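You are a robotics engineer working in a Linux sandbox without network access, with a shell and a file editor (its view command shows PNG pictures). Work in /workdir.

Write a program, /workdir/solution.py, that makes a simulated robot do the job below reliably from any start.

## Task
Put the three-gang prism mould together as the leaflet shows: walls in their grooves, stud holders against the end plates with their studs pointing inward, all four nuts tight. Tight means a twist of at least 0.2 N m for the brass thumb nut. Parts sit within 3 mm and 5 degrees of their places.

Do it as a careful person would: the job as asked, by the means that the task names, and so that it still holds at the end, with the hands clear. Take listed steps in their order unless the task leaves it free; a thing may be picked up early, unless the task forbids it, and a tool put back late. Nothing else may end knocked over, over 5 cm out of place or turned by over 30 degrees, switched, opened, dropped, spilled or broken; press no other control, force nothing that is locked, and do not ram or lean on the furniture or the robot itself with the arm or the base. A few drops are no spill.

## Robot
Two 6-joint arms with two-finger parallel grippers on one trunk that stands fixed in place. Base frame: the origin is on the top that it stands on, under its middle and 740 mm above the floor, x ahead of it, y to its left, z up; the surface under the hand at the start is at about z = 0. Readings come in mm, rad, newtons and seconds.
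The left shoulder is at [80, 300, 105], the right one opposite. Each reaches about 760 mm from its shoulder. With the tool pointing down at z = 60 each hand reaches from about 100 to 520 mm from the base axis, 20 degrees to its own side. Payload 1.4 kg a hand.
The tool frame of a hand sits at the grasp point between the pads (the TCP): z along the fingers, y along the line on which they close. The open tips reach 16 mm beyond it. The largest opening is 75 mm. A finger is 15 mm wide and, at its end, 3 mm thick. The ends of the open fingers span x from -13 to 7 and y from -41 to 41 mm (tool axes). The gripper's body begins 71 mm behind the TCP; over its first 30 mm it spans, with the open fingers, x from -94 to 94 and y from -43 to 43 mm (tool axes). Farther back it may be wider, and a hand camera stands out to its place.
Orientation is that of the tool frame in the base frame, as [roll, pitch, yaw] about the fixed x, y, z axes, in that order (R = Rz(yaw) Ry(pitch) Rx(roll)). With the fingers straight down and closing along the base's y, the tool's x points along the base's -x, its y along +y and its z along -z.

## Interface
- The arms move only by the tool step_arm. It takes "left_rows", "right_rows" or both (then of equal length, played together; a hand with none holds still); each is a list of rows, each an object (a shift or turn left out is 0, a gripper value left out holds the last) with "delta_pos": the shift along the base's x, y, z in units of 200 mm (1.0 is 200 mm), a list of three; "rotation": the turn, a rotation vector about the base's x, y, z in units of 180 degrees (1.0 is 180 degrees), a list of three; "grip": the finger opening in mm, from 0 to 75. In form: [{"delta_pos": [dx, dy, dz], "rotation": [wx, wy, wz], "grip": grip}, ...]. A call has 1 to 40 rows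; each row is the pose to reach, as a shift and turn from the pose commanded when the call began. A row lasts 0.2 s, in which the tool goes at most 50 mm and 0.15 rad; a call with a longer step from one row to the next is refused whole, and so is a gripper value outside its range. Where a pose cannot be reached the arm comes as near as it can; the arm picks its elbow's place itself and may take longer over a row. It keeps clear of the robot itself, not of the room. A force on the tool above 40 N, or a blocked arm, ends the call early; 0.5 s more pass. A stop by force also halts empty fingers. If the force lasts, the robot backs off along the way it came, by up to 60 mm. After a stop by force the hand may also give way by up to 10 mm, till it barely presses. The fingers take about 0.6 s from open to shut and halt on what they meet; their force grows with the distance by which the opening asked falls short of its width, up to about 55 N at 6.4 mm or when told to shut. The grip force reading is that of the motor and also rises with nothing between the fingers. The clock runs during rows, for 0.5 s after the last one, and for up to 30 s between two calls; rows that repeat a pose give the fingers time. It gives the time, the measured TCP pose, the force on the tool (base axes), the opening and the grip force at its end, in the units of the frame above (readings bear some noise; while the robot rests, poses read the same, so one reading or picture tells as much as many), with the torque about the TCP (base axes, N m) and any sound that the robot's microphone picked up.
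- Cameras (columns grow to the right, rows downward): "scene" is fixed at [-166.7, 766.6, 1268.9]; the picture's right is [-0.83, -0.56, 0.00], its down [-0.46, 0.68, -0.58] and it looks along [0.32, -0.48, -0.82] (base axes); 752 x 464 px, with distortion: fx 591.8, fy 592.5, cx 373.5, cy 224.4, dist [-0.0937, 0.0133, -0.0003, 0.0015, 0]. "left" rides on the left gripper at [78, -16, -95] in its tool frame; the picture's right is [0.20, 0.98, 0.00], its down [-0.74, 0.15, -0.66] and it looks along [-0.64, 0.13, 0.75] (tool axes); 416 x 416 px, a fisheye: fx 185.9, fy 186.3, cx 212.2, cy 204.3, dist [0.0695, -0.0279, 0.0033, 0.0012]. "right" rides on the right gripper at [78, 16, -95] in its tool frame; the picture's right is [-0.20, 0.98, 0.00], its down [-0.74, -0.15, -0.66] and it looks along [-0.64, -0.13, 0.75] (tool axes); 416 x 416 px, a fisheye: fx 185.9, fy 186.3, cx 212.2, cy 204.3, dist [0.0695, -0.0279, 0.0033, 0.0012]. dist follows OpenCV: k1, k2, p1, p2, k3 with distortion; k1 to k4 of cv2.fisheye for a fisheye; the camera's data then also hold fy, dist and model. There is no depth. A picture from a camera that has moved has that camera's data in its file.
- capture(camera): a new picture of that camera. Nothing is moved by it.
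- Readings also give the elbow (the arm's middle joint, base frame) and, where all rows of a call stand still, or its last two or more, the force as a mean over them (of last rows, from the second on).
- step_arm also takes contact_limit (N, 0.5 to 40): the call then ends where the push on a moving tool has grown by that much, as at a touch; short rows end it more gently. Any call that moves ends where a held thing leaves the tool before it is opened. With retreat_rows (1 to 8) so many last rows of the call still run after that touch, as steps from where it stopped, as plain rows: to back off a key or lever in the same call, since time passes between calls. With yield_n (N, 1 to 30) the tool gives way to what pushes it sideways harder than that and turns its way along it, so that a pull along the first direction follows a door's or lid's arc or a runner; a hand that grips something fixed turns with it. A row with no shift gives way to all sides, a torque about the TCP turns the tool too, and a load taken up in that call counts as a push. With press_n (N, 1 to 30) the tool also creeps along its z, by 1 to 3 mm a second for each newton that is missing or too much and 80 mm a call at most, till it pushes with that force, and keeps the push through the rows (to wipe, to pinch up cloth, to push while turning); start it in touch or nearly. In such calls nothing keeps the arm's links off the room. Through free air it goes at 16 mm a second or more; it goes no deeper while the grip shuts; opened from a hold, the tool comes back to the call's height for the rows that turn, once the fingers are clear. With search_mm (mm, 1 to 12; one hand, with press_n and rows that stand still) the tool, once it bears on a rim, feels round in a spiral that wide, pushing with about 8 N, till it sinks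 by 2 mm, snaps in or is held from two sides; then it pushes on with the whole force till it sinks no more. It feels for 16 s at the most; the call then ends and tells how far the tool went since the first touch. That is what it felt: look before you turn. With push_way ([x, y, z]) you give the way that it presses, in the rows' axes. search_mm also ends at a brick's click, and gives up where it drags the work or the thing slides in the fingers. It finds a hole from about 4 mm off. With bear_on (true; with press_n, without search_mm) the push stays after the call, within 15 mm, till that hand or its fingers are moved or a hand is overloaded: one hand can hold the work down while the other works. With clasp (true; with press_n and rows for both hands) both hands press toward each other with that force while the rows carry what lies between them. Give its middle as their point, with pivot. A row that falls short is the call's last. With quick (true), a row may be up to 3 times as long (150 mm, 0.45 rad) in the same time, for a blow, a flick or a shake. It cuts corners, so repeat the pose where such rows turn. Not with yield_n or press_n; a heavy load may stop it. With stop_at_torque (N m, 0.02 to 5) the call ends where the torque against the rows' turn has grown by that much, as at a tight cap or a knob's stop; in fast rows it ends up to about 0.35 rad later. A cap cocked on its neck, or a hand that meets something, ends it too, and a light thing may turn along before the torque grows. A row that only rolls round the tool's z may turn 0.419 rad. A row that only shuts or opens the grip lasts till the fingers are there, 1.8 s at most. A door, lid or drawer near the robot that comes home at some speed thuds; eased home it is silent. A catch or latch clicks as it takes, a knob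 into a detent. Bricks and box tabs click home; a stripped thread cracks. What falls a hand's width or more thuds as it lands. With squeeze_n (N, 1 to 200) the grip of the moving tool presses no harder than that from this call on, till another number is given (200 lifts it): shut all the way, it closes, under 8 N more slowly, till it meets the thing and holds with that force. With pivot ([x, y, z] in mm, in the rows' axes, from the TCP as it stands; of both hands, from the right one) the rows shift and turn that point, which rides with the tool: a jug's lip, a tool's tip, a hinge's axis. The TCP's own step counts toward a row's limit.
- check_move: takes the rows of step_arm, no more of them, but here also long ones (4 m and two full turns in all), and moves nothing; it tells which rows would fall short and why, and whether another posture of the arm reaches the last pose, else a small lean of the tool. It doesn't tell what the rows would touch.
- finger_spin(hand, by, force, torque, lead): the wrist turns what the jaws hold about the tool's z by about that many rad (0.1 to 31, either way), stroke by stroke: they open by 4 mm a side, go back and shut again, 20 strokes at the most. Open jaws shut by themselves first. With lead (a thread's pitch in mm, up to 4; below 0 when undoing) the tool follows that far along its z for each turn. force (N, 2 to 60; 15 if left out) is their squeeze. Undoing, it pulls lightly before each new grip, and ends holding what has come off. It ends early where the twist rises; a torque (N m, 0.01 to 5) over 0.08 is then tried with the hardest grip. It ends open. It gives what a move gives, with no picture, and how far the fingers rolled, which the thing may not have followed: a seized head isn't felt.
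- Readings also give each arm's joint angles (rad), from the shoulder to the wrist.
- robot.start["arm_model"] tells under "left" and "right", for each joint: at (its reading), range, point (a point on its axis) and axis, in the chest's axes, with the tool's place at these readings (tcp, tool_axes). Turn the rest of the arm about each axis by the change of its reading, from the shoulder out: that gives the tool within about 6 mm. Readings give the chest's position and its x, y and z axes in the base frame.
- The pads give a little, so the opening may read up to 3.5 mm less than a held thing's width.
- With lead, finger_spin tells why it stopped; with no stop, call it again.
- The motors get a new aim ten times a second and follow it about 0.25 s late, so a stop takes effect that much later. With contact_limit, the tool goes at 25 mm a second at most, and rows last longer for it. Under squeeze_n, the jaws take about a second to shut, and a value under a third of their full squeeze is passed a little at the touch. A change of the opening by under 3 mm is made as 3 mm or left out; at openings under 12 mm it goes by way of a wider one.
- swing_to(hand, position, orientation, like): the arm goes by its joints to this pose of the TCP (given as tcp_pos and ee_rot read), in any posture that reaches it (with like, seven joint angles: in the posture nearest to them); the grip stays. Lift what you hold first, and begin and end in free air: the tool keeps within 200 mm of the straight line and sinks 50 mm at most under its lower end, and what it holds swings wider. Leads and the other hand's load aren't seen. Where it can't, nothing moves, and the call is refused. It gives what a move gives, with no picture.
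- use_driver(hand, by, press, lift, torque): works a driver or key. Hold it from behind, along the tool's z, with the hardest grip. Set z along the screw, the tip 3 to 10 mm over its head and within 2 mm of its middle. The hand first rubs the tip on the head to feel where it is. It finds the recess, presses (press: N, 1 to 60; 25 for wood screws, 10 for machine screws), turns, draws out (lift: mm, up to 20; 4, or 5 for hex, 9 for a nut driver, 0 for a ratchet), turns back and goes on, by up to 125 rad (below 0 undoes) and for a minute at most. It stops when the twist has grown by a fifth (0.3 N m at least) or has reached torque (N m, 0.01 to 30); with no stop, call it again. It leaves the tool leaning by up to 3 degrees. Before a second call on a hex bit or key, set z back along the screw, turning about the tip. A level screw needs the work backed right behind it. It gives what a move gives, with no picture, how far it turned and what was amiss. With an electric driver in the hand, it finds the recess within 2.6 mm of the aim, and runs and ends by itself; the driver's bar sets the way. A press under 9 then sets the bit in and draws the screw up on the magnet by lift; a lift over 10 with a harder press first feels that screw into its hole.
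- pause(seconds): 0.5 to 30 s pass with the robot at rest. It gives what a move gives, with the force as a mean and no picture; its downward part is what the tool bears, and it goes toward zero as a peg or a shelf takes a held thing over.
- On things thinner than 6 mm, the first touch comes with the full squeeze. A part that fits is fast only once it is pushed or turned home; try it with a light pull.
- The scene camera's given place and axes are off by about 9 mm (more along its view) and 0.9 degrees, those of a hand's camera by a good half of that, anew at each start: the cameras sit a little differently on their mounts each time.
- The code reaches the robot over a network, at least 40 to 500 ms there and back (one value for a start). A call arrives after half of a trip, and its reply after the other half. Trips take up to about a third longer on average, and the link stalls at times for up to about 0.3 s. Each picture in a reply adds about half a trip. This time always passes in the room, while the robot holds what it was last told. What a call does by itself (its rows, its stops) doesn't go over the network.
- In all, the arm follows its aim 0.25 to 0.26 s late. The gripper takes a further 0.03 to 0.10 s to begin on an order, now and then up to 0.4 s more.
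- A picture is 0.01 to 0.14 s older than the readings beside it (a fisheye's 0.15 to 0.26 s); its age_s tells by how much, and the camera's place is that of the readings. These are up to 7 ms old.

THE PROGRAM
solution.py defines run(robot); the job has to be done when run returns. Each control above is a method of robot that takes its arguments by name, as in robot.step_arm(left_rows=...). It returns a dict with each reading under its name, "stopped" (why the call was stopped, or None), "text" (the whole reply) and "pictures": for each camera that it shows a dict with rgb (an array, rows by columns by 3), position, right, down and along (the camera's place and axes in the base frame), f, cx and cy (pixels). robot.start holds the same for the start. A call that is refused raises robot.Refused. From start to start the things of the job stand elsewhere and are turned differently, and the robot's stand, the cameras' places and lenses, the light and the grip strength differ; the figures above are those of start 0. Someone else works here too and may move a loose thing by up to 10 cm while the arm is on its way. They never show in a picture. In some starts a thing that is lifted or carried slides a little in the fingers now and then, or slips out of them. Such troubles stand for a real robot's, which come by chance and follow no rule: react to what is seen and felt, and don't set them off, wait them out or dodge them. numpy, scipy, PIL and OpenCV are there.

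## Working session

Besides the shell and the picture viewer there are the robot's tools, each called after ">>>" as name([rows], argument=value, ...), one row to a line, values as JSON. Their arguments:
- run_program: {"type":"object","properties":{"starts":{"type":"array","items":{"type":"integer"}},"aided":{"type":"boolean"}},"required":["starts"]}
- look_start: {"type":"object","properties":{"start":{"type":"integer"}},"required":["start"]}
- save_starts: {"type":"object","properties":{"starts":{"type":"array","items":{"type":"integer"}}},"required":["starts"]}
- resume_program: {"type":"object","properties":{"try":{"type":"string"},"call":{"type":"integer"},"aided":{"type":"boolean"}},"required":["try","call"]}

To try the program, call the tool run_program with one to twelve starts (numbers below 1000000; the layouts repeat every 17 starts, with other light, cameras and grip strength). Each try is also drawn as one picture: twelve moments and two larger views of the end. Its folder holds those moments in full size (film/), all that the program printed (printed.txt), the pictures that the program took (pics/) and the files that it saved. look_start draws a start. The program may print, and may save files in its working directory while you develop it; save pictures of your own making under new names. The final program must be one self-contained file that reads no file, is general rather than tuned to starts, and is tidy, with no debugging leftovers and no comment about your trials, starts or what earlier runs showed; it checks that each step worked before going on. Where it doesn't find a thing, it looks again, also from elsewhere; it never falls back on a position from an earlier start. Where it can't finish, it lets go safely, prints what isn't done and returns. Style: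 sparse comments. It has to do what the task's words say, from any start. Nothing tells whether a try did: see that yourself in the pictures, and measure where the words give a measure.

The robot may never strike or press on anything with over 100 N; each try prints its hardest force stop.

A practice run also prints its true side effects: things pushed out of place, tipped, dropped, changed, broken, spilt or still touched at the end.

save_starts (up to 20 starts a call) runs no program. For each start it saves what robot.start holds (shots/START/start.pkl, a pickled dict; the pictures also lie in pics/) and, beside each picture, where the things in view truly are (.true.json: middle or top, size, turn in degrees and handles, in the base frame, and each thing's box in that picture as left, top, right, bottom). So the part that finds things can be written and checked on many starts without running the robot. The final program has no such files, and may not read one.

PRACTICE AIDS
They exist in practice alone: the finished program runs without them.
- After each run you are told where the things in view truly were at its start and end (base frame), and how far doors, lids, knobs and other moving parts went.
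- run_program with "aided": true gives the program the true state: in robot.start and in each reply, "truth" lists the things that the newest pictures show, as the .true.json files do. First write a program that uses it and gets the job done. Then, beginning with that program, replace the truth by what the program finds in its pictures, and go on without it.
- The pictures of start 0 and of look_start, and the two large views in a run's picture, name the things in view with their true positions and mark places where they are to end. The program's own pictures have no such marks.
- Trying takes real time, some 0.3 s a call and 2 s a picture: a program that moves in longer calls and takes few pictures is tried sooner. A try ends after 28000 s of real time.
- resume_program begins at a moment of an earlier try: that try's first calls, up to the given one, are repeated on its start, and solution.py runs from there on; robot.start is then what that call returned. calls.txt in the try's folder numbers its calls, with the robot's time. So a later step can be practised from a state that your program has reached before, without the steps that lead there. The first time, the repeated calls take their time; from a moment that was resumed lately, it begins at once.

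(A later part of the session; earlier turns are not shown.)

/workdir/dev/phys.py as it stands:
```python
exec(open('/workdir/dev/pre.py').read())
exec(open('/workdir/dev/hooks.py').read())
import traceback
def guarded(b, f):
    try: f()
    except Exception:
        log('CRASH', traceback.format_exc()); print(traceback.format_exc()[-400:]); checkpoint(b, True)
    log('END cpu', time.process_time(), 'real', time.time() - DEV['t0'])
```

```bash
cd /workdir; cat tmp/w1.py; echo ------; cat tmp/w4.py
```

```text
exec(open('/workdir/dev/phys.py').read())
b = offline(Job, '036_start52', 97)
for kind in ('end','end','wall','bar'):
    for rep in range(4):
        t=time.process_time()
        ps=[p for p in b.parts if p.kind==kind and p.seat is None]
        if not ps: break
        m=b.plan(kind, seats(kind)[0])
        if m: b.parts.remove(m[0]); print('picked', time.process_time()-t); continue
        m=b.plan_tow(kind); print(time.process_time()-t)
        if not m: print('NO TOW'); break
        m[1].pose=m[-1]
------
exec(open('/workdir/dev/phys.py').read())
b = offline(Job, '036_start54', 689)
B=b.base.pose
h=[p for p in b.parts if p.kind=='holder' and p.seat is None][0]
s=[s for s in seats('holder') if not b.filled('holder',s)][0]
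g=KINDS['nut'].grasps[-1]; print(apply(g,finger_points(FINGER_OUTLINE,1,0)).round(1))
log0=log
def test(p,seat,name,poses):
    globals()['log']=lambda *a:0
    t=time.process_time(); out=[]
    for T in poses:
        p.pose=b.rested(p.kind,T); m=b.plan(p.kind,seat); out.append('-' if not m else 'D' if m[-1] else 'r')
    print(name,''.join(out),'%.1f'%((time.process_time()-t)/len(poses)))
mid=lambda kind,x,y,z,yaw,R: flat_pose(x,y,z,yaw*DEG)@frame(turn=R)@frame(-middle_of(kind))
b.plan('holder',s@LOOSE_HOLDER)
test(h,s@LOOSE_HOLDER,'stud side bay',[B@mid('holder',x,y+dy*np.cos(yaw*DEG),26,yaw,-48*DEG*X) for x in (-40,30) for y in (0,50) for yaw in (0,180) for dy in (-2,3)])
test(h,s@LOOSE_HOLDER,'back bay',[B@mid('holder',x,y,14,0,90*DEG*X) for x in (-40,30) for y in (-50,0,50)])
test(h,s@LOOSE_HOLDER,'upright bay',[B@mid('holder',x,50+dy,29.5,yaw,0*X) for x in (-40,30) for dy,yaw in ((-15,0),(-8,0),(0,0),(0,30),(0,60),(5,200))])
test(h,s@LOOSE_HOLDER,'lean bay',[B@mid('holder',x,50+dy,29,0,a*DEG*X) for x in (-40,30) for dy,a in ((-8,25),(-5,40),(-2,60),(3,-25))])
b.parts.remove(h)
for i,st in enumerate(seats('bar')):
    p=[p for p in b.parts if p.kind=='bar' and p.seat is None][0]; p.seat=st; p.pose=B@st
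ns=[p for p in b.parts if p.kind=='nut']
for p in ns[1:]: b.parts.remove(p)
n=ns[0]
test(n,seats('nut')[0],'nut bay',[B@mid('nut',x,y+dy,18,0,0*X) for x in (-40,30) for y in (0,50) for dy in (-6,-3,0,3,6)])
test(n,seats('nut')[0],'nut side',[mid('nut',300,y,13,yaw,90*DEG*X) for y in (250,-500) for yaw in (0,45,90,135,180,270)])
test(n,seats('nut')[0],'nut over',[mid('nut',300,y,8,0,180*DEG*X) for y in (250,-500)])
```

```bash
cd /workdir; (timeout 550 python3 tmp/w1.py > tmp/w1.out 2>&1 &) ; timeout 550 python3 tmp/w4.py 2>&1 | tail -30; cat tmp/w1.out | tail -40; nproc
```

```text
[[-27.2  -1.7 -44. ]
 [ -1.4   0.   -6.2]
 [  7.5   0.    8.3]
 [  4.9  -0.   17.8]
 [  4.6  -2.1  19.2]
 [-22.2  -7.1  12. ]
 [-60.4 -23.1   2.2]]
PLAN holder -9.17 right [ 375.62 -130.85   12.97] [ 0.    0.59 -0.81] [ 260. -420.    0.] False [  inf -9.17]
stud side bay rrrrrrrrrrrrrrrr 2.0
back bay rrrrrr 1.5
upright bay rrDDrrrrDDrr 1.6
lean bay rrrrrrrr 2.7
nut bay rDDDrrDDDrrDDDrrDDDr 3.2
nut side rrrrrrrrrrrr 8.4
nut over -- 1.2
tow goals 2 2 [[30.  20.4]] [19.83 21.11]
tow goals 23 23 [[26.55 12.18]] [19.16 19.24 19.38]
tow goals 94 94 [[30.    8.35]] [10.11 10.16 10.16]
12.297805876999998
NO TOW
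tow goals 77 77 [[30.    8.35]] [18.65 18.67 18.67]
tow goals 3 3 [[30.  20.4]] [19.74 19.95 20.35]
tow goals 42 42 [[26.55 12.18]] [19.21 19.23 19.26]
tow goals 109 109 [[30.    8.35]] [10.15 10.18 10.18]
tow goals 1 1 [[30.   20.02]] [16.17]
13.341220186000001
NO TOW
PLAN wall 5.55 left [494.28 457.31   0.  ] [ 0.31  0.   -0.95] [450.25  77.1   10.  ] True [ 5.55  7.99 10.94   inf]
picked 0.20540640999999482
PLAN wall 7.99 left [548.88 396.98   0.  ] [ 0.41  0.   -0.91] [450.25  77.1   10.  ] True [ 7.99 10.94   inf  8.55]
picked 1.3479812100000004
PLAN wall 10.72 left [568.68 310.01   0.  ] [ 0.5   0.   -0.87] [260. 450.   0.] False [10.94   inf 10.72]
picked 1.3021858089999938
tow goals 194 189 [[30. 30.]] [11.11 11.23 11.24]
PLAN TOW wall 2.47 14.20 left [716.63 252.74   0.  ] [64.46 -0.   29.73] [-0.74  0.   -0.67] 9 [523.1  375.71] 141.40 167.50
tow goals 220 214 [[30. 30.]] [16.81 16.89 16.92]
PLAN TOW wall 2.54 19.99 left [716.63 252.74   0.  ] [48.9  -0.   38.82] [-0.81  0.   -0.59] 9 [554.66 300.23] 149.79 167.50
tow goals 229 226 [[30. 30.]] [7.8  7.81 7.89]
PLAN TOW wall 2.67 10.03 left [716.63 252.74   0.  ] [68.17 -0.   39.73] [-0.74  0.   -0.67] 9 [550.94 318.99] 162.65 167.50
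tow goals 158 156 [[30.   28.98]] [11.21 11.28 11.29]
PLAN TOW wall 3.55 14.55 left [716.63 252.74   0.  ] [64.46 -0.   29.73] [-0.74  0.   -0.67] 19 [545.37 290.65] 121.32 167.50
18.440153384999995
PLAN bar 7.85 left [ 183.64 -180.13    0.  ] [ 0.41  0.   -0.91] [474.24 195.74  50.  ] True [ 7.85   inf 12.19]
picked 1.3105709200000035
tow goals 7 7 [[30.    8.43]] [116.73 116.89 117.82]
PLAN TOW bar 7.73 121.68 right [-46.88 -86.35   0.  ] [-61.85   0.    20.08] [ 0.31  0.   -0.95] 19 [  22.23 -124.82] 175.69 135.02
tow goals 14 14 [[30.    8.16]] [116.26 116.38 116.83]
PLAN TOW bar 7.87 121.44 right [-46.88 -86.35   0.  ] [-76.63   0.    19.48] [ 0.1   0.   -0.99] 19 [  30.15 -127.84] 174.32 135.02
tow goals 13 13 [[30.    8.04]] [115.45 115.8  115.8 ]
PLAN TOW bar 8.86 121.40 right [-46.88 -86.35   0.  ] [-60.63   0.    19.48] [ 0.1   0.   -0.99] 29 [ -58.42 -154.66] -179.27 135.02
tow goals 12 12 [[30.    9.56]] [115.8  115.85 116.09]
PLAN TOW bar 8.90 122.97 right [-46.88 -86.35   0.  ] [-61.25   0.    19.87] [ 0.21  0.   -0.98] 29 [ -48.99 -132.98] -179.98 135.02
11.57681920600001
PLAN bar 14.74 right [  30.15 -127.84    0.  ] [ 0.  0. -1.] [290. -60.   0.] False [  inf 14.74]
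picked 0.7912610099999995
2
```

```bash
cd /workdir; cat src/a_geometry.py src/b_shapes.py
```

```text
from functools import cached_property, lru_cache
from itertools import islice, product

import cv2
import numpy as np
from scipy.spatial import ConvexHull, cKDTree
from scipy.spatial.transform import Rotation

X, Y, Z = np.eye(3)
DEG = np.pi / 180


# ---------------------------------------------------------------- geometry

def unit(v):
    return v / (np.linalg.norm(v, axis=-1, keepdims=True) + 1e-12)


def ramp(value, low, high):
    return np.clip((value - low) / (high - low), 0, 1)


def rot(vec):
    return Rotation.from_rotvec(vec).as_matrix()


def rotvec(R):
    return Rotation.from_matrix(R).as_rotvec()


def frame(pos=(0, 0, 0), turn=(0, 0, 0)):
    """A 4x4 pose from a position and a rotation vector or matrix."""
    T = np.eye(4)
    T[:3, :3] = turn if np.ndim(turn) == 2 else rot(np.array(turn, float))
    T[:3, 3] = pos
    return T


def flat_pose(x, y, z, yaw):
    return frame((x, y, z), Z * yaw)


def inv(T):
    return frame(-T[:3, :3].T @ T[:3, 3], T[:3, :3].T)


def apply(T, points):
    """Points moved by a pose, or by each pose of a batch."""
    points = np.asarray(points, float)
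    origin = T[..., :3, 3] if points.ndim == 1 or T.ndim == 2 else T[..., None, :3, 3]
    return points @ np.swapaxes(T[..., :3, :3], -1, -2) + origin


def shifted(T, d):
    T = np.array(T)
    T[..., :3, 3] += d
    return T


def turned(T, point, vec):
    """T turned about a point."""
    return frame(point, vec) @ frame(-np.asarray(point, float)) @ T


def nudged(T, d):
    """T shifted by d[:3] and turned about its own origin by d[3:], in the outer axes."""
    return frame(T[:3, 3] + d[:3], rot(d[3:]) @ T[:3, :3])


def gap(A, B):
    """The nudge that takes A to B."""
    return np.r_[B[:3, 3] - A[:3, 3], rotvec(B[:3, :3] @ A[:3, :3].T)]


def blend(A, B, t):
    return nudged(A, gap(A, B) * t)


def yaw_of(T):
    return np.arctan2(T[1, 0], T[0, 0])


def wrap(a, period=2 * np.pi):
    return (a + period / 2) % period - period / 2


def turn_angle(a, b, axis):
    """The angle about the axis that takes a towards b."""
    a = a - (a @ axis)[..., None] * axis
    b = b - (b @ axis)[..., None] * axis
    return np.arctan2(np.cross(a, b) @ axis, np.sum(a * b, -1))


def axis_turns(axis, angles):
    K = np.cross(np.eye(3), axis)
    a = np.asarray(angles)[..., None, None]
    return np.eye(3) + np.sin(a) * K + (1 - np.cos(a)) * (K @ K)


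class Chain:
    """Kinematics of one arm: a turntable, three parallel pitch joints, a yaw and a roll joint."""

    def __init__(self, model, chest):
        self.used = [i for i, a in enumerate(model["axis"]) if np.any(a)]
        pick = lambda key: np.array(model[key], float)[self.used]
        self.at, self.range = pick("at"), pick("range")
        self.axis = unit(pick("axis")) @ chest[:3, :3].T
        self.point = apply(chest, pick("point"))
        u, _, vt = np.linalg.svd(np.array(model["tool_axes"]).T)
        self.tool = chest @ frame(model["tcp"], u @ vt)
        a, p = self.axis, self.point
        self.wrist = p[5] + a[5] * ((p[4] - p[5]) @ a[5])
        self.straight = self.at[2] - turn_angle(p[2] - p[1], p[3] - p[2], a[1])

    def links(self, q):
        """The motion of each link from the model's posture; q may be a batch."""
        q = np.asarray(q, float)
        T = np.broadcast_to(np.eye(4), q.shape[:-1] + (4, 4))
        out = []
        for j in range(6):
            S = np.zeros_like(T)
            S[..., :3, :3] = axis_turns(self.axis[j], q[..., j] - self.at[j])
            S[..., :3, 3] = self.point[j] - S[..., :3, :3] @ self.point[j]
            S[..., 3, 3] = 1
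            T = T @ S
            out.append(T)
        return out

    def forward(self, q):
        return self.links(q)[-1] @ self.tool

    def joints(self, q):
        """Points on the joints' axes, and the axes."""
        links = self.links(q)
        points = [L[..., :3, :3] @ p + L[..., :3, 3] for L, p in zip(links, self.point)]
        axes = [L[..., :3, :3] @ a for L, a in zip(links, self.axis)]
        return np.stack(points, -2), np.stack(axes, -2)

    def jacobian(self, q):
        points, axes = self.joints(q)
        return np.vstack([np.cross(axes, self.forward(q)[:3, 3] - points).T, axes.T])

    def inverse(self, T):
        """Joint angles for a batch of poses, and the room left to full stretch (mm) and to the stops (rad)."""
        a, p = self.axis, self.point
        M = T @ inv(self.tool)
        R = M[..., :3, :3]
        wrist = R @ self.wrist + M[..., :3, 3]
        d1 = turn_angle(self.wrist - p[0], wrist - p[0], a[0])
        back = axis_turns(a[0], -d1)
        R = back @ R
        wrist = (back @ (wrist - p[0])[..., None])[..., 0] + p[0]
        roll = R @ a[5]
        side = np.sign(np.cross(a[4], a[5]) @ a[1])
        d5 = side * (np.arcsin(np.clip(roll @ a[1], -1, 1)) - np.arcsin(a[5] @ a[1]))
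        R5 = axis_turns(a[4], d5)
        pitch = turn_angle(R5 @ a[5], roll, a[1])
        Rp = axis_turns(a[1], pitch)
        d6 = turn_angle(a[4], np.swapaxes(Rp @ R5, -1, -2) @ R @ a[4], a[5])
        reach = wrist - Rp @ (self.wrist - p[3]) - p[1]
        upper, fore = p[2] - p[1], p[3] - p[2]
        l1, l2, r = np.linalg.norm(upper), np.linalg.norm(fore), np.linalg.norm(reach, axis=-1)
        bend0 = turn_angle(upper, fore, a[1])
        d3 = np.sign(bend0) * np.arccos(np.clip((r * r - l1 * l1 - l2 * l2) / (2 * l1 * l2), -1, 1)) - bend0
        d2 = turn_angle(upper + axis_turns(a[1], d3) @ fore, reach, a[1])
        q = self.at + np.stack([d1, d2, d3, pitch - d2 - d3, d5, d6], -1)
        middle = self.range.mean(1)
        q = middle + wrap(q - middle)
        return q, l1 + l2 - r, np.minimum(q - self.range[:, 0], self.range[:, 1] - q).min(-1)


# ---------------------------------------------------------------- shapes of the parts (mm)

PLATE, HEIGHT, BAR = 10.0, 40.0, 10.0
STUD_X, STUD_Y, STUD_TOP = 95.0, 50.0, 68.0
GROOVES = (-75.0, -25.0, 25.0, 75.0)
BAYS = (-50.0, 0.0, 50.0)


class Shape:
    """Edge samples for fitting to pictures, and boxes that stand for the solid."""

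    def __init__(self, spacing=3.0):
        self.spacing = spacing
        self.samples = np.zeros((0, 4, 3))
        self.tags = np.zeros(0, "U8")
        self.weights = np.zeros(0)
        self.rods = []
        self.boxes = np.zeros((0, 2, 3))

    def add(self, tag, weight, *columns):
        rows = np.stack(np.broadcast_arrays(*columns), 1).astype(float)
        self.weights = np.r_[self.weights, [weight] * len(rows)]
        self.samples = np.concatenate([self.samples, rows])
        self.tags = np.concatenate([self.tags, [tag] * len(rows)])

    def edge(self, a, b, face, other, tag):
        a, b = np.array(a, float), np.array(b, float)
        length = np.linalg.norm(b - a)
        n = max(1, int(round((length - 2) / self.spacing)))
        t = 0.5 + (np.arange(n) - (n - 1) / 2) * max(length - 2, 0) / n / length
        bevel = 0.15 * (face + other) * (tag != "finger")
        self.add(tag, np.clip(np.sqrt(20 / n), 0.5, 2), a + t[:, None] * (b - a) - bevel, unit(b - a), face, other)

    def ring(self, centre, radius, face, tag, outward=True):
        n = max(10, int(2 * np.pi * radius / self.spacing))
        u = unit(np.cross(face, (0.3, 0.5, 0.7)))
        radial = axis_turns(face, np.arange(n) * 2 * np.pi / n) @ u
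        self.add(tag, 1 if outward else 2, centre + radius * radial, np.cross(face, radial), face, radial if outward else face)

    def prism(self, outline, low, high):
        """An upright prism over a counter-clockwise outline."""
        corners = np.c_[np.array(outline, float), np.zeros(len(outline))]
        along = unit(np.roll(corners, -1, 0) - corners)
        sides = np.cross(along, Z)
        for i, a in enumerate(corners):
            b = corners[(i + 1) % len(corners)]
            self.edge(a + high * Z, b + high * Z, Z, sides[i], "top")
            self.edge(a + low * Z, b + low * Z, -Z, sides[i], "foot")
            if np.cross(along[i - 1], along[i])[2] > 0.9:
                self.edge(a + low * Z, a + high * Z, sides[i - 1], sides[i], "upright")

    def box(self, low, high):
        self.boxes = np.concatenate([self.boxes, [[low, high]]])

    def block(self, x, y, low, high):
        self.prism([(-x, -y), (x, -y), (x, y), (-x, y)], low, high)
        self.box((-x, -y, low), (x, y, high))

    def rod(self, a, b, radius, tag="rod"):
        self.rods.append((np.array(a, float), np.array(b, float), radius, tag))

    def edges_from(self, eye):
        """Points, tangents, tags and weights of the edges that face an eye given in the shape's frame."""
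        P, tangent, face, other = np.moveaxis(self.samples, 1, 0)
        sight = unit(eye - P)
        facing = np.maximum(np.sum(face * sight, 1), np.sum(other * sight, 1))
        weights = self.weights * np.clip(facing / 0.3, 0, 1) * np.where(self.tags == "foot", 0.6, 1)
        parts = [[column[facing > 0.05] for column in (P, tangent, self.tags, weights)]]
        for a, b, radius, tag in self.rods:
            axis = unit(b - a)
            out = (eye - a) - axis * ((eye - a) @ axis)
            c = radius / max(np.linalg.norm(out), radius * 1.001)
            n = max(2, int(np.linalg.norm(b - a) / self.spacing))
            line = a + ((np.arange(n) + 0.5) / n)[:, None] * (b - a)
            for s in (-1, 1):
                rim = radius * (c * unit(out) + s * np.sqrt(1 - c * c) * np.cross(axis, unit(out)))
                parts.append((line + rim, np.tile(axis, (n, 1)), np.array([tag] * n), np.full(n, min(1, 1.5 * np.sqrt(1 - c * c)))))
        return [np.concatenate(column) for column in zip(*parts)]


def rounded(x, y, radius):
    return [((x - radius) * sx + radius * np.cos(a), (y - radius) * sy + radius * np.sin(a))
            for k, (sx, sy) in enumerate([(1, 1), (-1, 1), (-1, -1), (1, -1)])
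            for a in (k + np.linspace(0, 1, 4)) * np.pi / 2]


def make_shapes():
    """Every long part lies along its x; a part's origin is the middle of its foot."""
    base = Shape(4.0)
    base.prism(rounded(125, 100, 8), 0, PLATE)
    base.box((-123, -98, 0), (123, 98, PLATE))
    for x in (-STUD_X, STUD_X):
        for y in (-STUD_Y, STUD_Y):
            base.rod((x, y, PLATE + 1), (x, y, STUD_TOP - 2), 3.0)
            base.box((x - 2, y - 2, PLATE), (x + 2, y + 2, STUD_TOP))

    end = Shape()
    notches = [c for g in GROOVES[::-1] for c in ((g + 5.5, 7), (g + 5.5, 3), (g - 5.5, 3), (g - 5.5, 7))]
    end.prism([(-88, -7), (88, -7), (88, 7)] + notches + [(-88, 7)], 0, HEIGHT)
    end.box((-88, -7, 0), (88, 3, HEIGHT))
    limits = [-88] + [g + s for g in GROOVES for s in (-5.5, 5.5)] + [88]
    for a, b in zip(limits[::2], limits[1::2]):
        end.box((a, 2, 0), (b, 7, HEIGHT))

    bar = Shape()
    bar.block(88, 15, 0, BAR)
    for x in (-STUD_Y, STUD_Y):
        end.ring(np.array((x, 0, HEIGHT)), 3.3, Z, "hole", outward=False)
        bar.ring(np.array((x, 0, BAR)), 3.3, Z, "hole", outward=False)

    wall = Shape()
    wall.block(91.5, 5, 0, HEIGHT)

    holder = Shape(2.0)
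    holder.block(19.5, 4, 0, 39)
    holder.rod((0, 5, 19.5), (0, 18, 19.5), 3.0)
    holder.box((-2, 4, 17.5), (2, 19, 21.5))

    nut = Shape(2.0)
    nut.ring(16 * Z, 13, Z, "top")
    nut.ring(5.3 * Z, 13, -Z, "foot")
    nut.ring(16 * Z, 2.9, Z, "hole", outward=False)
    nut.rod(6 * Z, 15 * Z, 13, "upright")
    nut.box((-11.5, -5.5, 0), (11.5, 5.5, 16))
    nut.box((-5.5, -11.5, 0), (5.5, 11.5, 16))
    nut.box((-9, -9, 0), (9, 9, 16))

    rack = Shape(4.0)
    rack.block(64, 90, 0, 8)
    for slot in (-60, 0, 60):
        for y in (slot - 7.5, slot + 7.5):
            rack.prism([(-60, y - 3), (60, y - 3), (60, y + 3), (-60, y + 3)], 8, 16)
            rack.box((-60, y - 3, 8), (60, y + 3, 16))

    leaflet = Shape(10.0)
    leaflet.block(210, 150, -3, 0)
    leaflet.box((-210, -150, -90), (210, 150, 0))
    leaflet.box((-210, -90, -175), (210, 30, 0))
    return dict(base=base, end=end, wall=wall, holder=holder, bar=bar, nut=nut, rack=rack, leaflet=leaflet)


SHAPES = make_shapes()
BARE_HOLDER = Shape()
BARE_HOLDER.box(*SHAPES["holder"].boxes[0])


def blocked(points, eye, boxes):
    """Which points the boxes hide from the eye."""
    d = (eye - points)[:, None]
    d = np.where(np.abs(d) < 1e-9, 1e-9, d)
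    a = (boxes[:, 0] + 0.25 - points[:, None]) / d
    b = (boxes[:, 1] - 0.25 - points[:, None]) / d
    enter, leave = np.minimum(a, b).max(-1), np.maximum(a, b).min(-1)
    return ((enter < leave) & (leave > 0) & (enter < 1)).any(1)


# The hand, in the tool's frame. A finger's points are (x, thickness from its pad, z).
FINGER_OUTLINE = [(-46.6, 1.7, -30.6), (-16.8, 0, 4), (-5.1, 0, 16.4), (4.8, 0, 16.4),
                  (6.2, 2.1, 16.4), (6.2, 7.1, -11.3), (6.6, 23.1, -50.8)]
FINGER_HULLS = [[(x, t, z) for x, z, thick in levels for t in (0, thick)] for levels in (
    [(6.5, 16.5, 2.3), (-5.2, 16.5, 2.3), (-17, 4, 4), (6.5, -11.3, 7.3), (-30, -11.3, 6)],
    [(6.5, -11.3, 7.3), (-30, -11.3, 6), (7, -51, 25), (7, -72, 25), (-68, -58, 20), (-68, -72, 20)])]
RAIL = [(x, y, z) for x in (-94, 4) for y in (-45, 45) for z in (-58, -95)]


def finger_points(points, side, opening):
    points = np.array(points, float)
    return np.c_[points[:, 0], side * (points[:, 1] + opening / 2), points[:, 2]]


def finger_shape(opening):
    shape = Shape(2.0)
    for side in (-1, 1):
        corners = finger_points(FINGER_OUTLINE, side, opening)
        for a, b in zip(corners, corners[1:]):
            shape.edge(a, b, X, X, "finger")
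    return shape
```

```bash
cd /workdir; cat src/c_view.py src/cc_hunt.py
```

```text
# ---------------------------------------------------------------- pictures and edge fitting

def sample(image, uv):
    flat = uv.reshape(-1, 2).astype(np.float32)
    pad = -len(flat) % 512
    grid = np.concatenate([flat, np.zeros((pad, 2), np.float32)]).reshape(-1, 512, 2)
    values = cv2.remap(image, grid, None, cv2.INTER_LINEAR, borderMode=cv2.BORDER_REPLICATE)
    return values.reshape((-1,) + image.shape[2:])[:len(flat)].reshape(uv.shape[:-1] + image.shape[2:])


class View:
    """A picture with its lens, its pose and a mask of the pixels that show the room."""

    def __init__(self, picture):
        self.rgb = np.asarray(picture["rgb"])
        self.fisheye = picture.get("model") == "fisheye"
        self.focal = np.array([picture["f"], picture.get("fy", picture["f"])])
        self.centre = np.array([picture["cx"], picture["cy"]])
        self.dist = np.array(picture.get("dist", np.zeros(5)), float)
        u, _, vt = np.linalg.svd(np.stack([picture["right"], picture["down"], picture["along"]], 1))
        self.pose = frame(picture["position"], u @ vt)
        h, w = self.rgb.shape[:2]
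        self.mask = np.zeros((h, w), np.uint8)
        self.mask[3:-3, 3:-3] = 1
        if self.fisheye:
            v, u = np.mgrid[:h, :w]
            self.mask &= np.hypot(u - self.centre[0], v - self.centre[1]) < 1.13 * self.focal[0]
        self.clear, self.open, self.hand = self.mask, self.mask, []

    def project(self, P):
        """Pixels of points given in the camera's frame."""
        x, y, z, k = P[..., 0], P[..., 1], P[..., 2], self.dist
        if self.fisheye:
            r = np.hypot(x, y) + 1e-9
            angle = np.minimum(np.arctan2(r, z), 1.6)
            t = angle * angle
            scale = angle * (1 + t * (k[0] + t * (k[1] + t * (k[2] + t * k[3])))) / r
            return np.stack([x * scale, y * scale], -1) * self.focal + self.centre
        a, b = np.clip(x / np.maximum(z, 1), -1.2, 1.2), np.clip(y / np.maximum(z, 1), -1.2, 1.2)
        t = a * a + b * b
        scale = 1 + t * (k[0] + t * (k[1] + t * k[4]))
        return np.stack([a * scale + 2 * k[2] * a * b + k[3] * (t + 2 * a * a),
                         b * scale + 2 * k[3] * a * b + k[2] * (t + 2 * b * b)], -1) * self.focal + self.centre

    def pixels(self, points):
        return self.project(apply(inv(self.pose), points))

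    def rays(self, uv):
        """Unit directions, in the camera's frame, of pixels."""
        uv = np.asarray(uv, float)
        guess = (uv - self.centre) / self.focal
        for _ in range(8):
            r = np.linalg.norm(guess, axis=-1, keepdims=True) + 1e-9
            ray = np.concatenate([guess * np.sin(r) / r, np.cos(r)] if self.fisheye else [guess, np.ones_like(r)], -1)
            guess = guess + (uv - self.project(100 * ray)) / self.focal
        return unit(ray)

    def shows(self, uv, mask):
        h, w = mask.shape
        u, v = np.rint(uv[..., 0]).astype(int), np.rint(uv[..., 1]).astype(int)
        return mask[np.clip(v, 0, h - 1), np.clip(u, 0, w - 1)] > 0

    def sees(self, points):
        """Which points lie in the picture and not behind the hand."""
        P = apply(inv(self.pose), points)
        uv = self.project(P)
        seen = self.shows(uv, self.mask) & (P[:, 2] > 0)
        for planes in self.hand:
            doubt = np.flatnonzero(seen & ~self.shows(uv, self.clear))
            rate = P[doubt] @ planes[:, :3].T
            t = (1.2 - planes[:, 3]) / np.where(np.abs(rate) < 1e-9, 1e-9, rate)
            enter, leave = np.where(rate < 0, t, 0).max(1), np.where(rate < 0, 1, t).min(1)
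            seen[doubt] = enter > np.minimum(leave, 1)
        return seen

    @lru_cache(4)
    def image(self):
        return self.rgb.astype(np.float32)

    @cached_property
    def ridges(self):
        """Thinned edges as vectors at twice their angle."""
        image = cv2.GaussianBlur(self.image(), (0, 0), 0.8)
        gx, gy = [steps(cv2.Sobel(image, -1, dx, 1 - dx, scale=1 / 8), image) for dx in (1, 0)]
        xx, xy, yy = np.sum(gx * gx, -1), np.sum(gx * gy, -1), np.sum(gy * gy, -1)
        level = cv2.blur(image.mean(-1), (9, 9)) / 100 + 0.2
        strength, angle = np.sqrt(np.hypot(xx - yy, 2 * xy) / level), np.arctan2(2 * xy, xx - yy)
        grid = np.stack(np.meshgrid(*[np.arange(n, dtype=np.float32) for n in strength.shape[::-1]]), -1)
        across = np.stack([np.cos(angle / 2), np.sin(angle / 2)], -1)
        ridge = np.maximum(*[cv2.remap(strength, grid + s * across, None, cv2.INTER_LINEAR) for s in (-1, 1)]) <= strength
        return ((clearness(strength) * ridge * self.mask)[..., None] * np.stack([np.cos(angle), np.sin(angle)], -1)).astype(np.float16)

    @lru_cache(16)
    def field(self, blur):
        return cv2.GaussianBlur(self.ridges.astype(np.float32), (0, 0), blur) * (2.5 * blur)

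    @cached_property
    def tints(self):
        r, g, b = np.moveaxis(np.log(cv2.GaussianBlur(self.image(), (0, 0), 0.8) + 6), -1, 0)
        lit = self.mask > 0
        warm, yellow = r - b, g - 0.46 * r - 0.54 * b
        warm, yellow = warm - np.percentile(warm[lit], 15), yellow - np.median(yellow[lit])
        grey, top = ramp(warm, 0.48, 0.22) * ramp(warm, -0.4, -0.2), np.median(np.r_[warm[lit & (warm > 0.3)], 0.6])
        tints = dict(steel=grey, blue=ramp(warm, -0.2, -0.45), brass=ramp(yellow, 0.09, 0.2) * ramp(warm, 0.3, 0.5),
                     wood=ramp(warm - top, 0.03, 0.2), white=grey * ramp(g - np.median(g[lit]), 0.15, 0.45))
        return {material: np.rint(255 * tint).astype(np.uint8) for material, tint in tints.items()}

    @lru_cache(8)
    def colour(self, material):
        """From 0 to 1, how well each pixel shows this material."""
        return self.tints[material] / np.float32(255)

    def match(self, blur, uv, normal):
        """How well the picture shows edges with these normals at these pixels: about 1 on a clear edge."""
        found = sample(self.field(blur), uv)
        return np.minimum(found[..., 0] * (normal[..., 0] ** 2 - normal[..., 1] ** 2) + found[..., 1] * 2 * normal[..., 0] * normal[..., 1], 1)


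def steps(change, colour):
    """A change of colour, weighted so that a change of tint counts more than one of light."""
    light = change.mean(-1, keepdims=True)
    return np.concatenate([light, 1.15 * (change - light * colour / (colour.mean(-1, keepdims=True) + 5))], -1)


def clearness(strength):
    return strength ** 2 / (strength ** 2 + 4.0 ** 2)


class Edges:
    """The edges of some parts as a view should show them, and the steps in colour found across them."""
    STEP = 0.5

    def __init__(self, view, parts, others, pivot):
        eye = view.pose[:3, 3]
        columns = []
        for shape, T in parts:
            P, tangent, tags, weight = shape.edges_from(apply(inv(T), eye))
            columns.append((apply(T, P), tangent @ T[:3, :3].T, tags, weight))
        P, tangent, tags, weight = [np.concatenate(c) for c in zip(*columns)]
        keep = view.sees(P)
        for shape, T in list(parts) + list(others):
            if len(shape.boxes):
                keep[keep] = ~blocked(apply(inv(T), P[keep]), apply(inv(T), eye), shape.boxes)
        P, tangent, tags = P[keep], tangent[keep], tags[keep]
        uv = view.pixels(P)
        slope = np.stack([view.pixels(P + 0.01 * e) - uv for e in (X, Y, Z)], -1) / 0.01
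        along = np.einsum("nij,nj->ni", slope, tangent)
        stretch = np.linalg.norm(along, axis=1)
        along = unit(along)
        normal = along[:, ::-1] * (1, -1)
        self.view, self.points, self.tags, self.uv, self.normal, self.stretch = view, P, tags, uv, normal, stretch
        self.motion = np.concatenate([slope, np.cross((P - pivot)[:, None], slope)], -1)
        self.jacobian = np.einsum("ni,nij->nj", normal, self.motion)
        self.offsets = np.arange(-5, 5.01, self.STEP)
        if not len(P):
            self.strength = np.zeros((0, len(self.offsets)))
            self.weight = np.zeros(0)
            return
        line = uv[:, None] + self.offsets[:, None] * normal[:, None]
        spread = np.clip(stretch, 0.7, 1.5)[:, None, None] * along[:, None]
        spread[tags == "hole"] *= 0.5
        profile = sum(sample(view.image(), line + s * spread) for s in (-1, 0, 1)) / 3
        profile = cv2.GaussianBlur(profile, (7, 1), 1.0)
        change = steps(np.gradient(profile, self.STEP, axis=1), profile)
        level = np.sqrt(profile.mean(-1).mean(-1, keepdims=True) / 100 + 0.2)
        self.strength = np.linalg.norm(change, axis=-1) / level * view.shows(line, view.mask)
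        self.weight = weight[keep] * np.clip(stretch * 1.2, 0.05, 1) * self.apart()

    def apart(self):
        """Low for samples that run too close beside another edge to be told from it."""
        _, near = cKDTree(self.uv).query(self.uv, [k + 1 for k in range(min(14, len(self.uv)))])
        d = self.uv[near] - self.uv[:, None]
        across = np.abs(np.sum(d * self.normal[:, None], -1))
        beside = np.sum(d * d, -1) - across ** 2 < (2.2 * np.maximum(self.stretch, 0.5)[:, None]) ** 2
        beside &= (np.abs(np.sum(self.normal[near] * self.normal[:, None], -1)) > 0.8) & (across > 0.45)
        nearest = np.where(beside, across, 9).min(1)
        return np.clip((nearest - 1.5) / 2.5, 0.1, 1)

    def peaks(self, count=4):
        """Offsets and strengths of the strongest steps across each sample."""
        s = self.strength
        mid, left, right = s[:, 1:-1], s[:, :-2], s[:, 2:]
        height = np.where((mid >= left) & (mid > right) & (left > 0) & (right > 0), mid, 0)
        place = self.offsets[1:-1] + self.STEP * 0.5 * (left - right) / np.minimum(left - 2 * mid + right, -1e-6)
        best = np.argsort(-height, 1)[:, :count]
        return np.take_along_axis(place, best, 1), np.take_along_axis(height, best, 1)


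def search(edges, spread, rng):
    """Distinct nudges from a normal prior, best first, that lay the edges on those of their pictures."""
    n = spread.shape[1]
    total = sum(e.weight.sum() for e in edges)
    picks = [(e, rng.choice(len(e.uv), 1 + int(160 * e.weight.sum() / total), p=e.weight / e.weight.sum())) for e in edges if len(e.uv)]
    J = np.concatenate([e.jacobian[i] for e, i in picks]) @ spread
    metric = J.T @ J / len(J)

    def score(tries, blur):
        found = [e.view.match(blur, e.uv[i] + (tries @ (e.motion[i] @ spread).reshape(-1, n).T).reshape(len(tries), -1, 2), e.normal[i])
                 for e, i in picks]
        return np.concatenate(found, 1).mean(1) - 0.005 * np.sum(tries * tries, 1)

    size = np.sqrt(np.trace(metric))
    blurs = [b for b in (6.0, 3.5, 2.0) if b < size / 2.2] + [1.2, 1.2, 1.2]
    kept = rng.normal(size=(int(np.clip(150 * size, 400, 2500)), n)) * 1.2
    kept = kept[np.argsort(-score(kept, blurs[0]))[:40]]
    for blur, count in zip(blurs, np.geomspace(36, 12, len(blurs)).astype(int)):
        stride = np.linalg.cholesky(np.linalg.inv(metric * n / (1.3 * blur) ** 2 + 3 * np.eye(n)))
        tries = kept[:, None] + (rng.normal(size=(len(kept), 24, n)) * np.linspace(0, 1.5, 24)[:, None]) @ stride.T
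        scores = score(tries.reshape(-1, n), blur).reshape(len(kept), -1)
        kept = tries[np.arange(len(kept)), scores.argmax(1)][np.argsort(-scores.max(1))[:count]]
    distinct = []
    for u in kept:
        if all((u - v) @ metric @ (u - v) > 1.0 for v in distinct):
            distinct.append(u)
    return [spread @ u for u in distinct]


class Fit:
    """Moves parts as one body, within a prior given as a 6 x n square root of a covariance, onto a picture's edges."""

    def __init__(self, views, parts, spread, pivot, others=(), seek=3):
        self.pivot, self.spread = np.array(pivot, float), spread
        self.look = lambda: [Edges(v, [(s, self.moved(T)) for s, T in parts], others, self.pivot + self.nudge[:3]) for v in views]
        self.nudge = np.zeros(6)
        self.support = self.seen = 0.0
        self.merit = -1.0
        self.info = np.zeros((6, 6))
        self.edges = self.look()
        if sum(len(e.uv) for e in self.edges) < 8:
            return
        best = dict(vars(self))
        for self.nudge in search(self.edges, spread, np.random.default_rng(0))[:seek] if seek else [self.nudge]:
            if self.settle() and self.merit > best["merit"]:
                best = dict(vars(self))
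            if best["support"] > 0.9:
                break
        vars(self).update(best)

    def settle(self):
        for widths in ((1.6, 1.3, 1.1), (1.0, 0.8, 0.7)):
            self.edges = self.look()
            if sum(len(e.uv) for e in self.edges) < 8:
                return False
            self.refine(widths)
        return True

    def moved(self, T):
        centre = frame(self.pivot)
        return nudged(centre, self.nudge) @ inv(centre) @ T

    def refine(self, widths):
        edges = [e for e in self.edges if len(e.uv)]
        J = np.concatenate([e.jacobian for e in edges])
        weight = np.concatenate([e.weight for e in edges])
        place, height = [np.concatenate(c) for c in zip(*[e.peaks() for e in edges])]
        rows, step = np.arange(len(J)), np.zeros(6)
        A = J @ self.spread
        now = np.linalg.lstsq(self.spread, self.nudge, rcond=None)[0]
        for width in np.repeat(widths, 2):
            miss = place - (J @ step)[:, None]
            trust = clearness(height) / (1 + (miss / width) ** 2) ** 2
            best = np.argmax(trust * (0.5 + height / (height.max(1, keepdims=True) + 1e-6)), 1)
            w = weight * trust[rows, best] / 0.8 ** 2
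            u = np.linalg.solve(A.T @ (w[:, None] * A) + np.eye(len(now)), A.T @ (w * place[rows, best]) - now)
            step = self.spread @ u
        self.nudge = np.r_[self.nudge[:3] + step[:3], rotvec(rot(step[3:]) @ rot(self.nudge[3:]))]
        self.info = J.T @ (w[:, None] * J)
        self.miss = miss[rows, best]
        self.hit = (np.abs(self.miss) < 1.0) * np.clip(height[rows, best] / 2.0 - 0.5, 0, 1)
        self.tags = np.concatenate([e.tags for e in edges])
        self.points = np.concatenate([e.points for e in edges])
        self.weight = weight
        self.seen = weight.sum()
        self.support = weight @ self.hit / self.seen
        self.merit = weight @ (self.hit * clearness(height[rows, best]) * (1 - self.miss ** 2 / 2)) / self.seen - 0.005 * np.sum((now + u) ** 2)


def prior(shift, turn):
    """Independent standard deviations in mm and degrees, each one number or three."""
    sigma = np.r_[np.ones(3) * shift, np.ones(3) * turn * DEG]
    return np.diag(sigma)[:, sigma > 0]


def about(spread, pivot, other):
    """A prior about one pivot as one about another."""
    return np.vstack([spread[:3] + np.cross(spread[3:].T, np.subtract(other, pivot)).T, spread[3:]])


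def joined(*spreads):
    """The prior of the sum of independent nudges."""
    values, vectors = np.linalg.eigh(sum(s @ s.T for s in spreads))
    return (vectors * np.sqrt(np.maximum(values, 0)))[:, values > 1e-10]


def mask_hand(view, mount, opening):
    """Takes the hand's own fingers and body out of the view's mask, and notes how far off they are."""
    hulls = [finger_points(h, side, opening) for h in FINGER_HULLS for side in (-1, 1)] + [np.array(RAIL, float)]
    hulls.append(np.array([(x, y, z) for x in (-75, -12) for y in (-30, 30) for z in (-90, -200)], float))
    hidden = np.zeros_like(view.mask)
    for corners in hulls:
        corners = apply(inv(mount), corners)
        t = np.linspace(0, 1, 4)[:, None, None, None]
        uv = view.project((corners[:, None] * t + corners * (1 - t)).reshape(-1, 3))
        cv2.fillConvexPoly(hidden, cv2.convexHull(np.rint(uv).astype(np.int32)), 1)
        view.hand.append(ConvexHull(corners).equations)
    view.clear = view.mask & (1 - cv2.dilate(hidden, cv2.getStructuringElement(cv2.MORPH_ELLIPSE, (7, 7))))


# ---------------------------------------------------------------- looking for parts all over a picture

COLOURS = dict(base="steel", end="steel", wall="steel", holder="brass", nut="brass", bar="blue", rack="wood", leaflet="white")
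COUNTS = dict(rack=1, end=2, wall=4, holder=6, bar=2, nut=4)
# Turns about its x (degrees) in which a part can lie on a flat top, the usual one first.
RESTS = dict(base=(0,), rack=(0,), leaflet=(60,), end=(0, 90, -90), wall=(0, 90), bar=(0, 90), holder=(0, 90, -48), nut=(0, 90))


def middle_of(kind):
    return np.array((0, 0, SHAPES[kind].boxes[0, 1, 2] / 2))


def corners_of(kind):
    return np.array([c for box in SHAPES[kind].boxes for c in product(*box.T)])


def tinted(kind, T):
    """For a batch of poses, points that show the part's own colour: steel mirrors the table on all but its upper face."""
    shape, middle = SHAPES[kind], middle_of(kind)
    points = 0.65 * (shape.samples[np.linspace(0, len(shape.samples) - 1, 24).astype(int), 0] - middle)
    if kind in ("end", "wall"):
        up = T[..., None, 2, :3]
        points = np.where(np.abs(up) == np.abs(up).max(-1, keepdims=True), np.sign(up) * (90, 5, HEIGHT / 2), points * (1.3, 0.5, 1))
    return apply(T, middle + points)


def rivals(kind, T):
    """The kinds and poses that look much like this one."""
    centre = frame(middle_of(kind))
    flips = [T, T @ centre @ frame(turn=Z * np.pi) @ inv(centre)]
    if kind in ("end", "wall"):
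        return [("wall", T)] + [("end", flip) for flip in flips]
    return [(kind, flip) for flip in flips[:2 if kind == "holder" and abs(T[2, 1]) < 0.4 else 1]]


def hidden(points, view, things):
    """Which points these things hide from the view."""
    return np.any([blocked(apply(inv(T), points), apply(inv(T), view.pose[:3, 3]), shape.boxes) for shape, T in things]
                  + [np.zeros(len(points), bool)], 0)


def share(view, material, points, covers, unseen=1.0):
    """How far those of the points that are in sight show this material."""
    points = points[view.sees(points) & ~hidden(points, view, covers)]
    return sample(view.colour(material), view.pixels(points)).mean() if len(points) > 1 else unseen


def blot(view, mask, centres, radii):
    """Clears from the mask what these balls cover."""
    P = apply(inv(view.pose), centres)
    distance = np.linalg.norm(P, axis=1)
    for uv, radius, far, ahead in zip(view.project(P), np.broadcast_to(radii, len(P)), distance, P[:, 2] > 0):
        if ahead and far > 1.3 * radius:
            cv2.circle(mask, tuple(int(c) for c in uv), int(1.05 * view.focal[0] * np.arcsin(radius / far) + 1), 0, -1)
    return mask


class Hunt:
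    """Searches one view for the poses of one kind of part. A state is x, y, lift, yaw, pitch and roll of the part's middle."""

    def __init__(self, view, kind, floor, rng):
        self.view, self.kind, self.floor, self.rng = view, kind, floor, rng
        shape, self.middle = SHAPES[kind], middle_of(kind)
        picks = np.searchsorted(np.cumsum(shape.weights), (np.arange(90) + 0.5) / 90 * shape.weights.sum())
        self.samples = shape.samples[picks].astype(np.float32)
        self.corners = shape.samples[:, 0][ConvexHull(shape.samples[:, 0]).vertices] - self.middle
        self.corners = np.vstack([self.corners] + [rod[1] - self.middle for rod in shape.rods])
        self.size = np.linalg.norm(self.corners, axis=1).max()
        self.colour = view.colour(COLOURS[kind])

    def poses(self, states):
        x, y, lift, yaw, pitch, roll = states.T
        T = np.tile(np.eye(4), (len(states), 1, 1))
        T[:, :3, :3] = axis_turns(Z, yaw) @ axis_turns(Y, pitch) @ axis_turns(X, roll)
        z = self.floor(states[:, :2]) + np.abs(lift) - (T[:, 2, :3] @ self.corners.T).min(1)
        T[:, :3, 3] = np.c_[x, y, z] - T[:, :3, :3] @ self.middle
        return T

    def score(self, states, blur):
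        view = self.view
        T = self.poses(states)
        M = (inv(view.pose) @ T).astype(np.float32)
        P = apply(M, self.samples[:, 0])
        tangent, face, other = [self.samples[:, i] @ np.swapaxes(M[:, :3, :3], 1, 2) for i in (1, 2, 3)]
        sight, uv = -unit(P), view.project(P)
        along = view.project(P + tangent) - uv
        weight = np.clip(np.maximum(np.sum(face * sight, -1), np.sum(other * sight, -1)) / 0.3, 0, 1)
        weight *= np.minimum(np.linalg.norm(along, axis=-1) * np.linalg.norm(P, axis=-1) / view.focal[0], 1) * np.where(face @ view.pose[2, :3] < -0.5, 0.4, 1)
        seen = view.shows(uv, view.open)
        edges = np.sum(weight * seen * view.match(blur, uv, unit(along)[..., ::-1] * (1, -1)), 1) / (np.sum(weight * (0.4 + 0.6 * seen), 1) + 1)
        uv = view.pixels(tinted(self.kind, T))
        seen = view.shows(uv, view.open)
        colour = np.sum(seen * sample(cv2.GaussianBlur(self.colour, (0, 0), blur / 2), uv), 1) / np.sum(0.4 + 0.6 * seen, 1)
        return (edges + 0.15) * (0.25 + colour)

    def seeds(self, count, fresh, rests, wobble):
        """Random states under pixels of the part's colour."""
        view, rng = self.view, self.rng
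        chance = self.colour * fresh
        chance = (chance / (cv2.blur(self.colour, (31, 31)) + 0.05) if self.size < 100 else chance).ravel().astype(float)
        if chance.sum() < 5:
            return np.zeros((0, 6))
        v, u = np.unravel_index(rng.choice(len(chance), count, p=chance / chance.sum()), fresh.shape)
        states = np.zeros((count, 6))
        states[:, 3] = rng.uniform(-np.pi, np.pi, count)
        states[:, [2, 4, 5]] = rng.normal(size=(count, 3)) * wobble
        states[:, 5] += rng.choice(RESTS[self.kind][:rests], count) * DEG
        rays, eye = view.rays(np.c_[u, v]) @ view.pose[:3, :3].T, view.pose[:3, 3]
        under = lambda z: (eye + rays * ((z - eye[2]) / np.minimum(rays[:, 2], -0.01))[:, None])[:, :2]
        states[:, :2] = under(20)
        height = tinted(self.kind, self.poses(states))[np.arange(count), rng.integers(0, 24, count), 2]
        states[:, :2] = under(height if self.size < 100 else apply(self.poses(states), self.middle)[:, 2])
        if self.kind == "leaflet":
            states[:, 3] = np.arctan2(states[:, 1], states[:, 0]) - np.pi / 2 + rng.normal(0, 0.3, count)
        ahead, aside = (220, 330) if self.kind == "base" else (420, 400) if self.kind == "leaflet" else (600, 800)
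        return states[(rays[:, 2] < -0.1) & (np.abs(states[:, 0] - 360) < ahead) & (np.abs(states[:, 1]) < aside)]

    def best(self, states, scores, count, apart):
        """The best states, no two of them alike."""
        order = np.argsort(-scores)[:12 * count]
        marks = apply(self.poses(states[order]), [self.middle, self.middle + self.size * X, self.middle + self.size * Z / 3])
        free, kept = np.ones(len(order), bool), []
        while free.any() and len(kept) < count:
            i = np.argmax(free)
            kept.append(order[i])
            free &= np.linalg.norm(marks - marks[i], axis=-1).max(1) > apart
        return states[kept], scores[kept]

    def run(self, fresh, rests=1, wobble=(0, 0, 0), count=2500):
        """Likely poses with their scores, in the first so many rests, give or take a wobble in lift, pitch and roll."""
        states = self.seeds(count, fresh, rests, wobble)
        if not len(states):
            return []
        pixel = np.median(np.linalg.norm(np.c_[states[:, :2], 0 * states[:, 0]] - self.view.pose[:3, 3], axis=1)) / self.view.focal[0]
        blurs = [b for b in (8.0, 4.0) if b * pixel < self.size / 6] + [2.5, 2.5, 1.5, 1.5, 1.2]
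        free = np.r_[1, 1, wobble[0] / 10, 1.5 / self.size, np.sign(wobble[1:]) / (self.size, np.ptp(self.corners[:, 1:], axis=0).max() / 2)]
        scores = self.score(states, blurs[0])
        for blur, keep in zip(blurs, np.geomspace(50, 14, len(blurs)).astype(int)):
            states, _ = self.best(states, scores, keep, 0.5 * self.size)
            steps = self.rng.normal(size=(len(states), 20, 6)) * free * blur * pixel * np.linspace(0, 1.3, 20)[:, None]
            slide = self.rng.normal(size=steps.shape[:2]) * np.linspace(0, 0.03 * blur * self.size, 20)
            steps[..., :2] += slide[..., None] * np.c_[np.cos(states[:, 3]), np.sin(states[:, 3])][:, None]
            tries = states[:, None] + steps
            scores = self.score(tries.reshape(-1, 6), blur).reshape(len(states), -1)
            states, scores = tries[np.arange(len(states)), scores.argmax(1)], scores.max(1)
        states, scores = self.best(states, scores, 12, 0.25 * self.size)
        return list(zip(scores, self.poses(states)))
```

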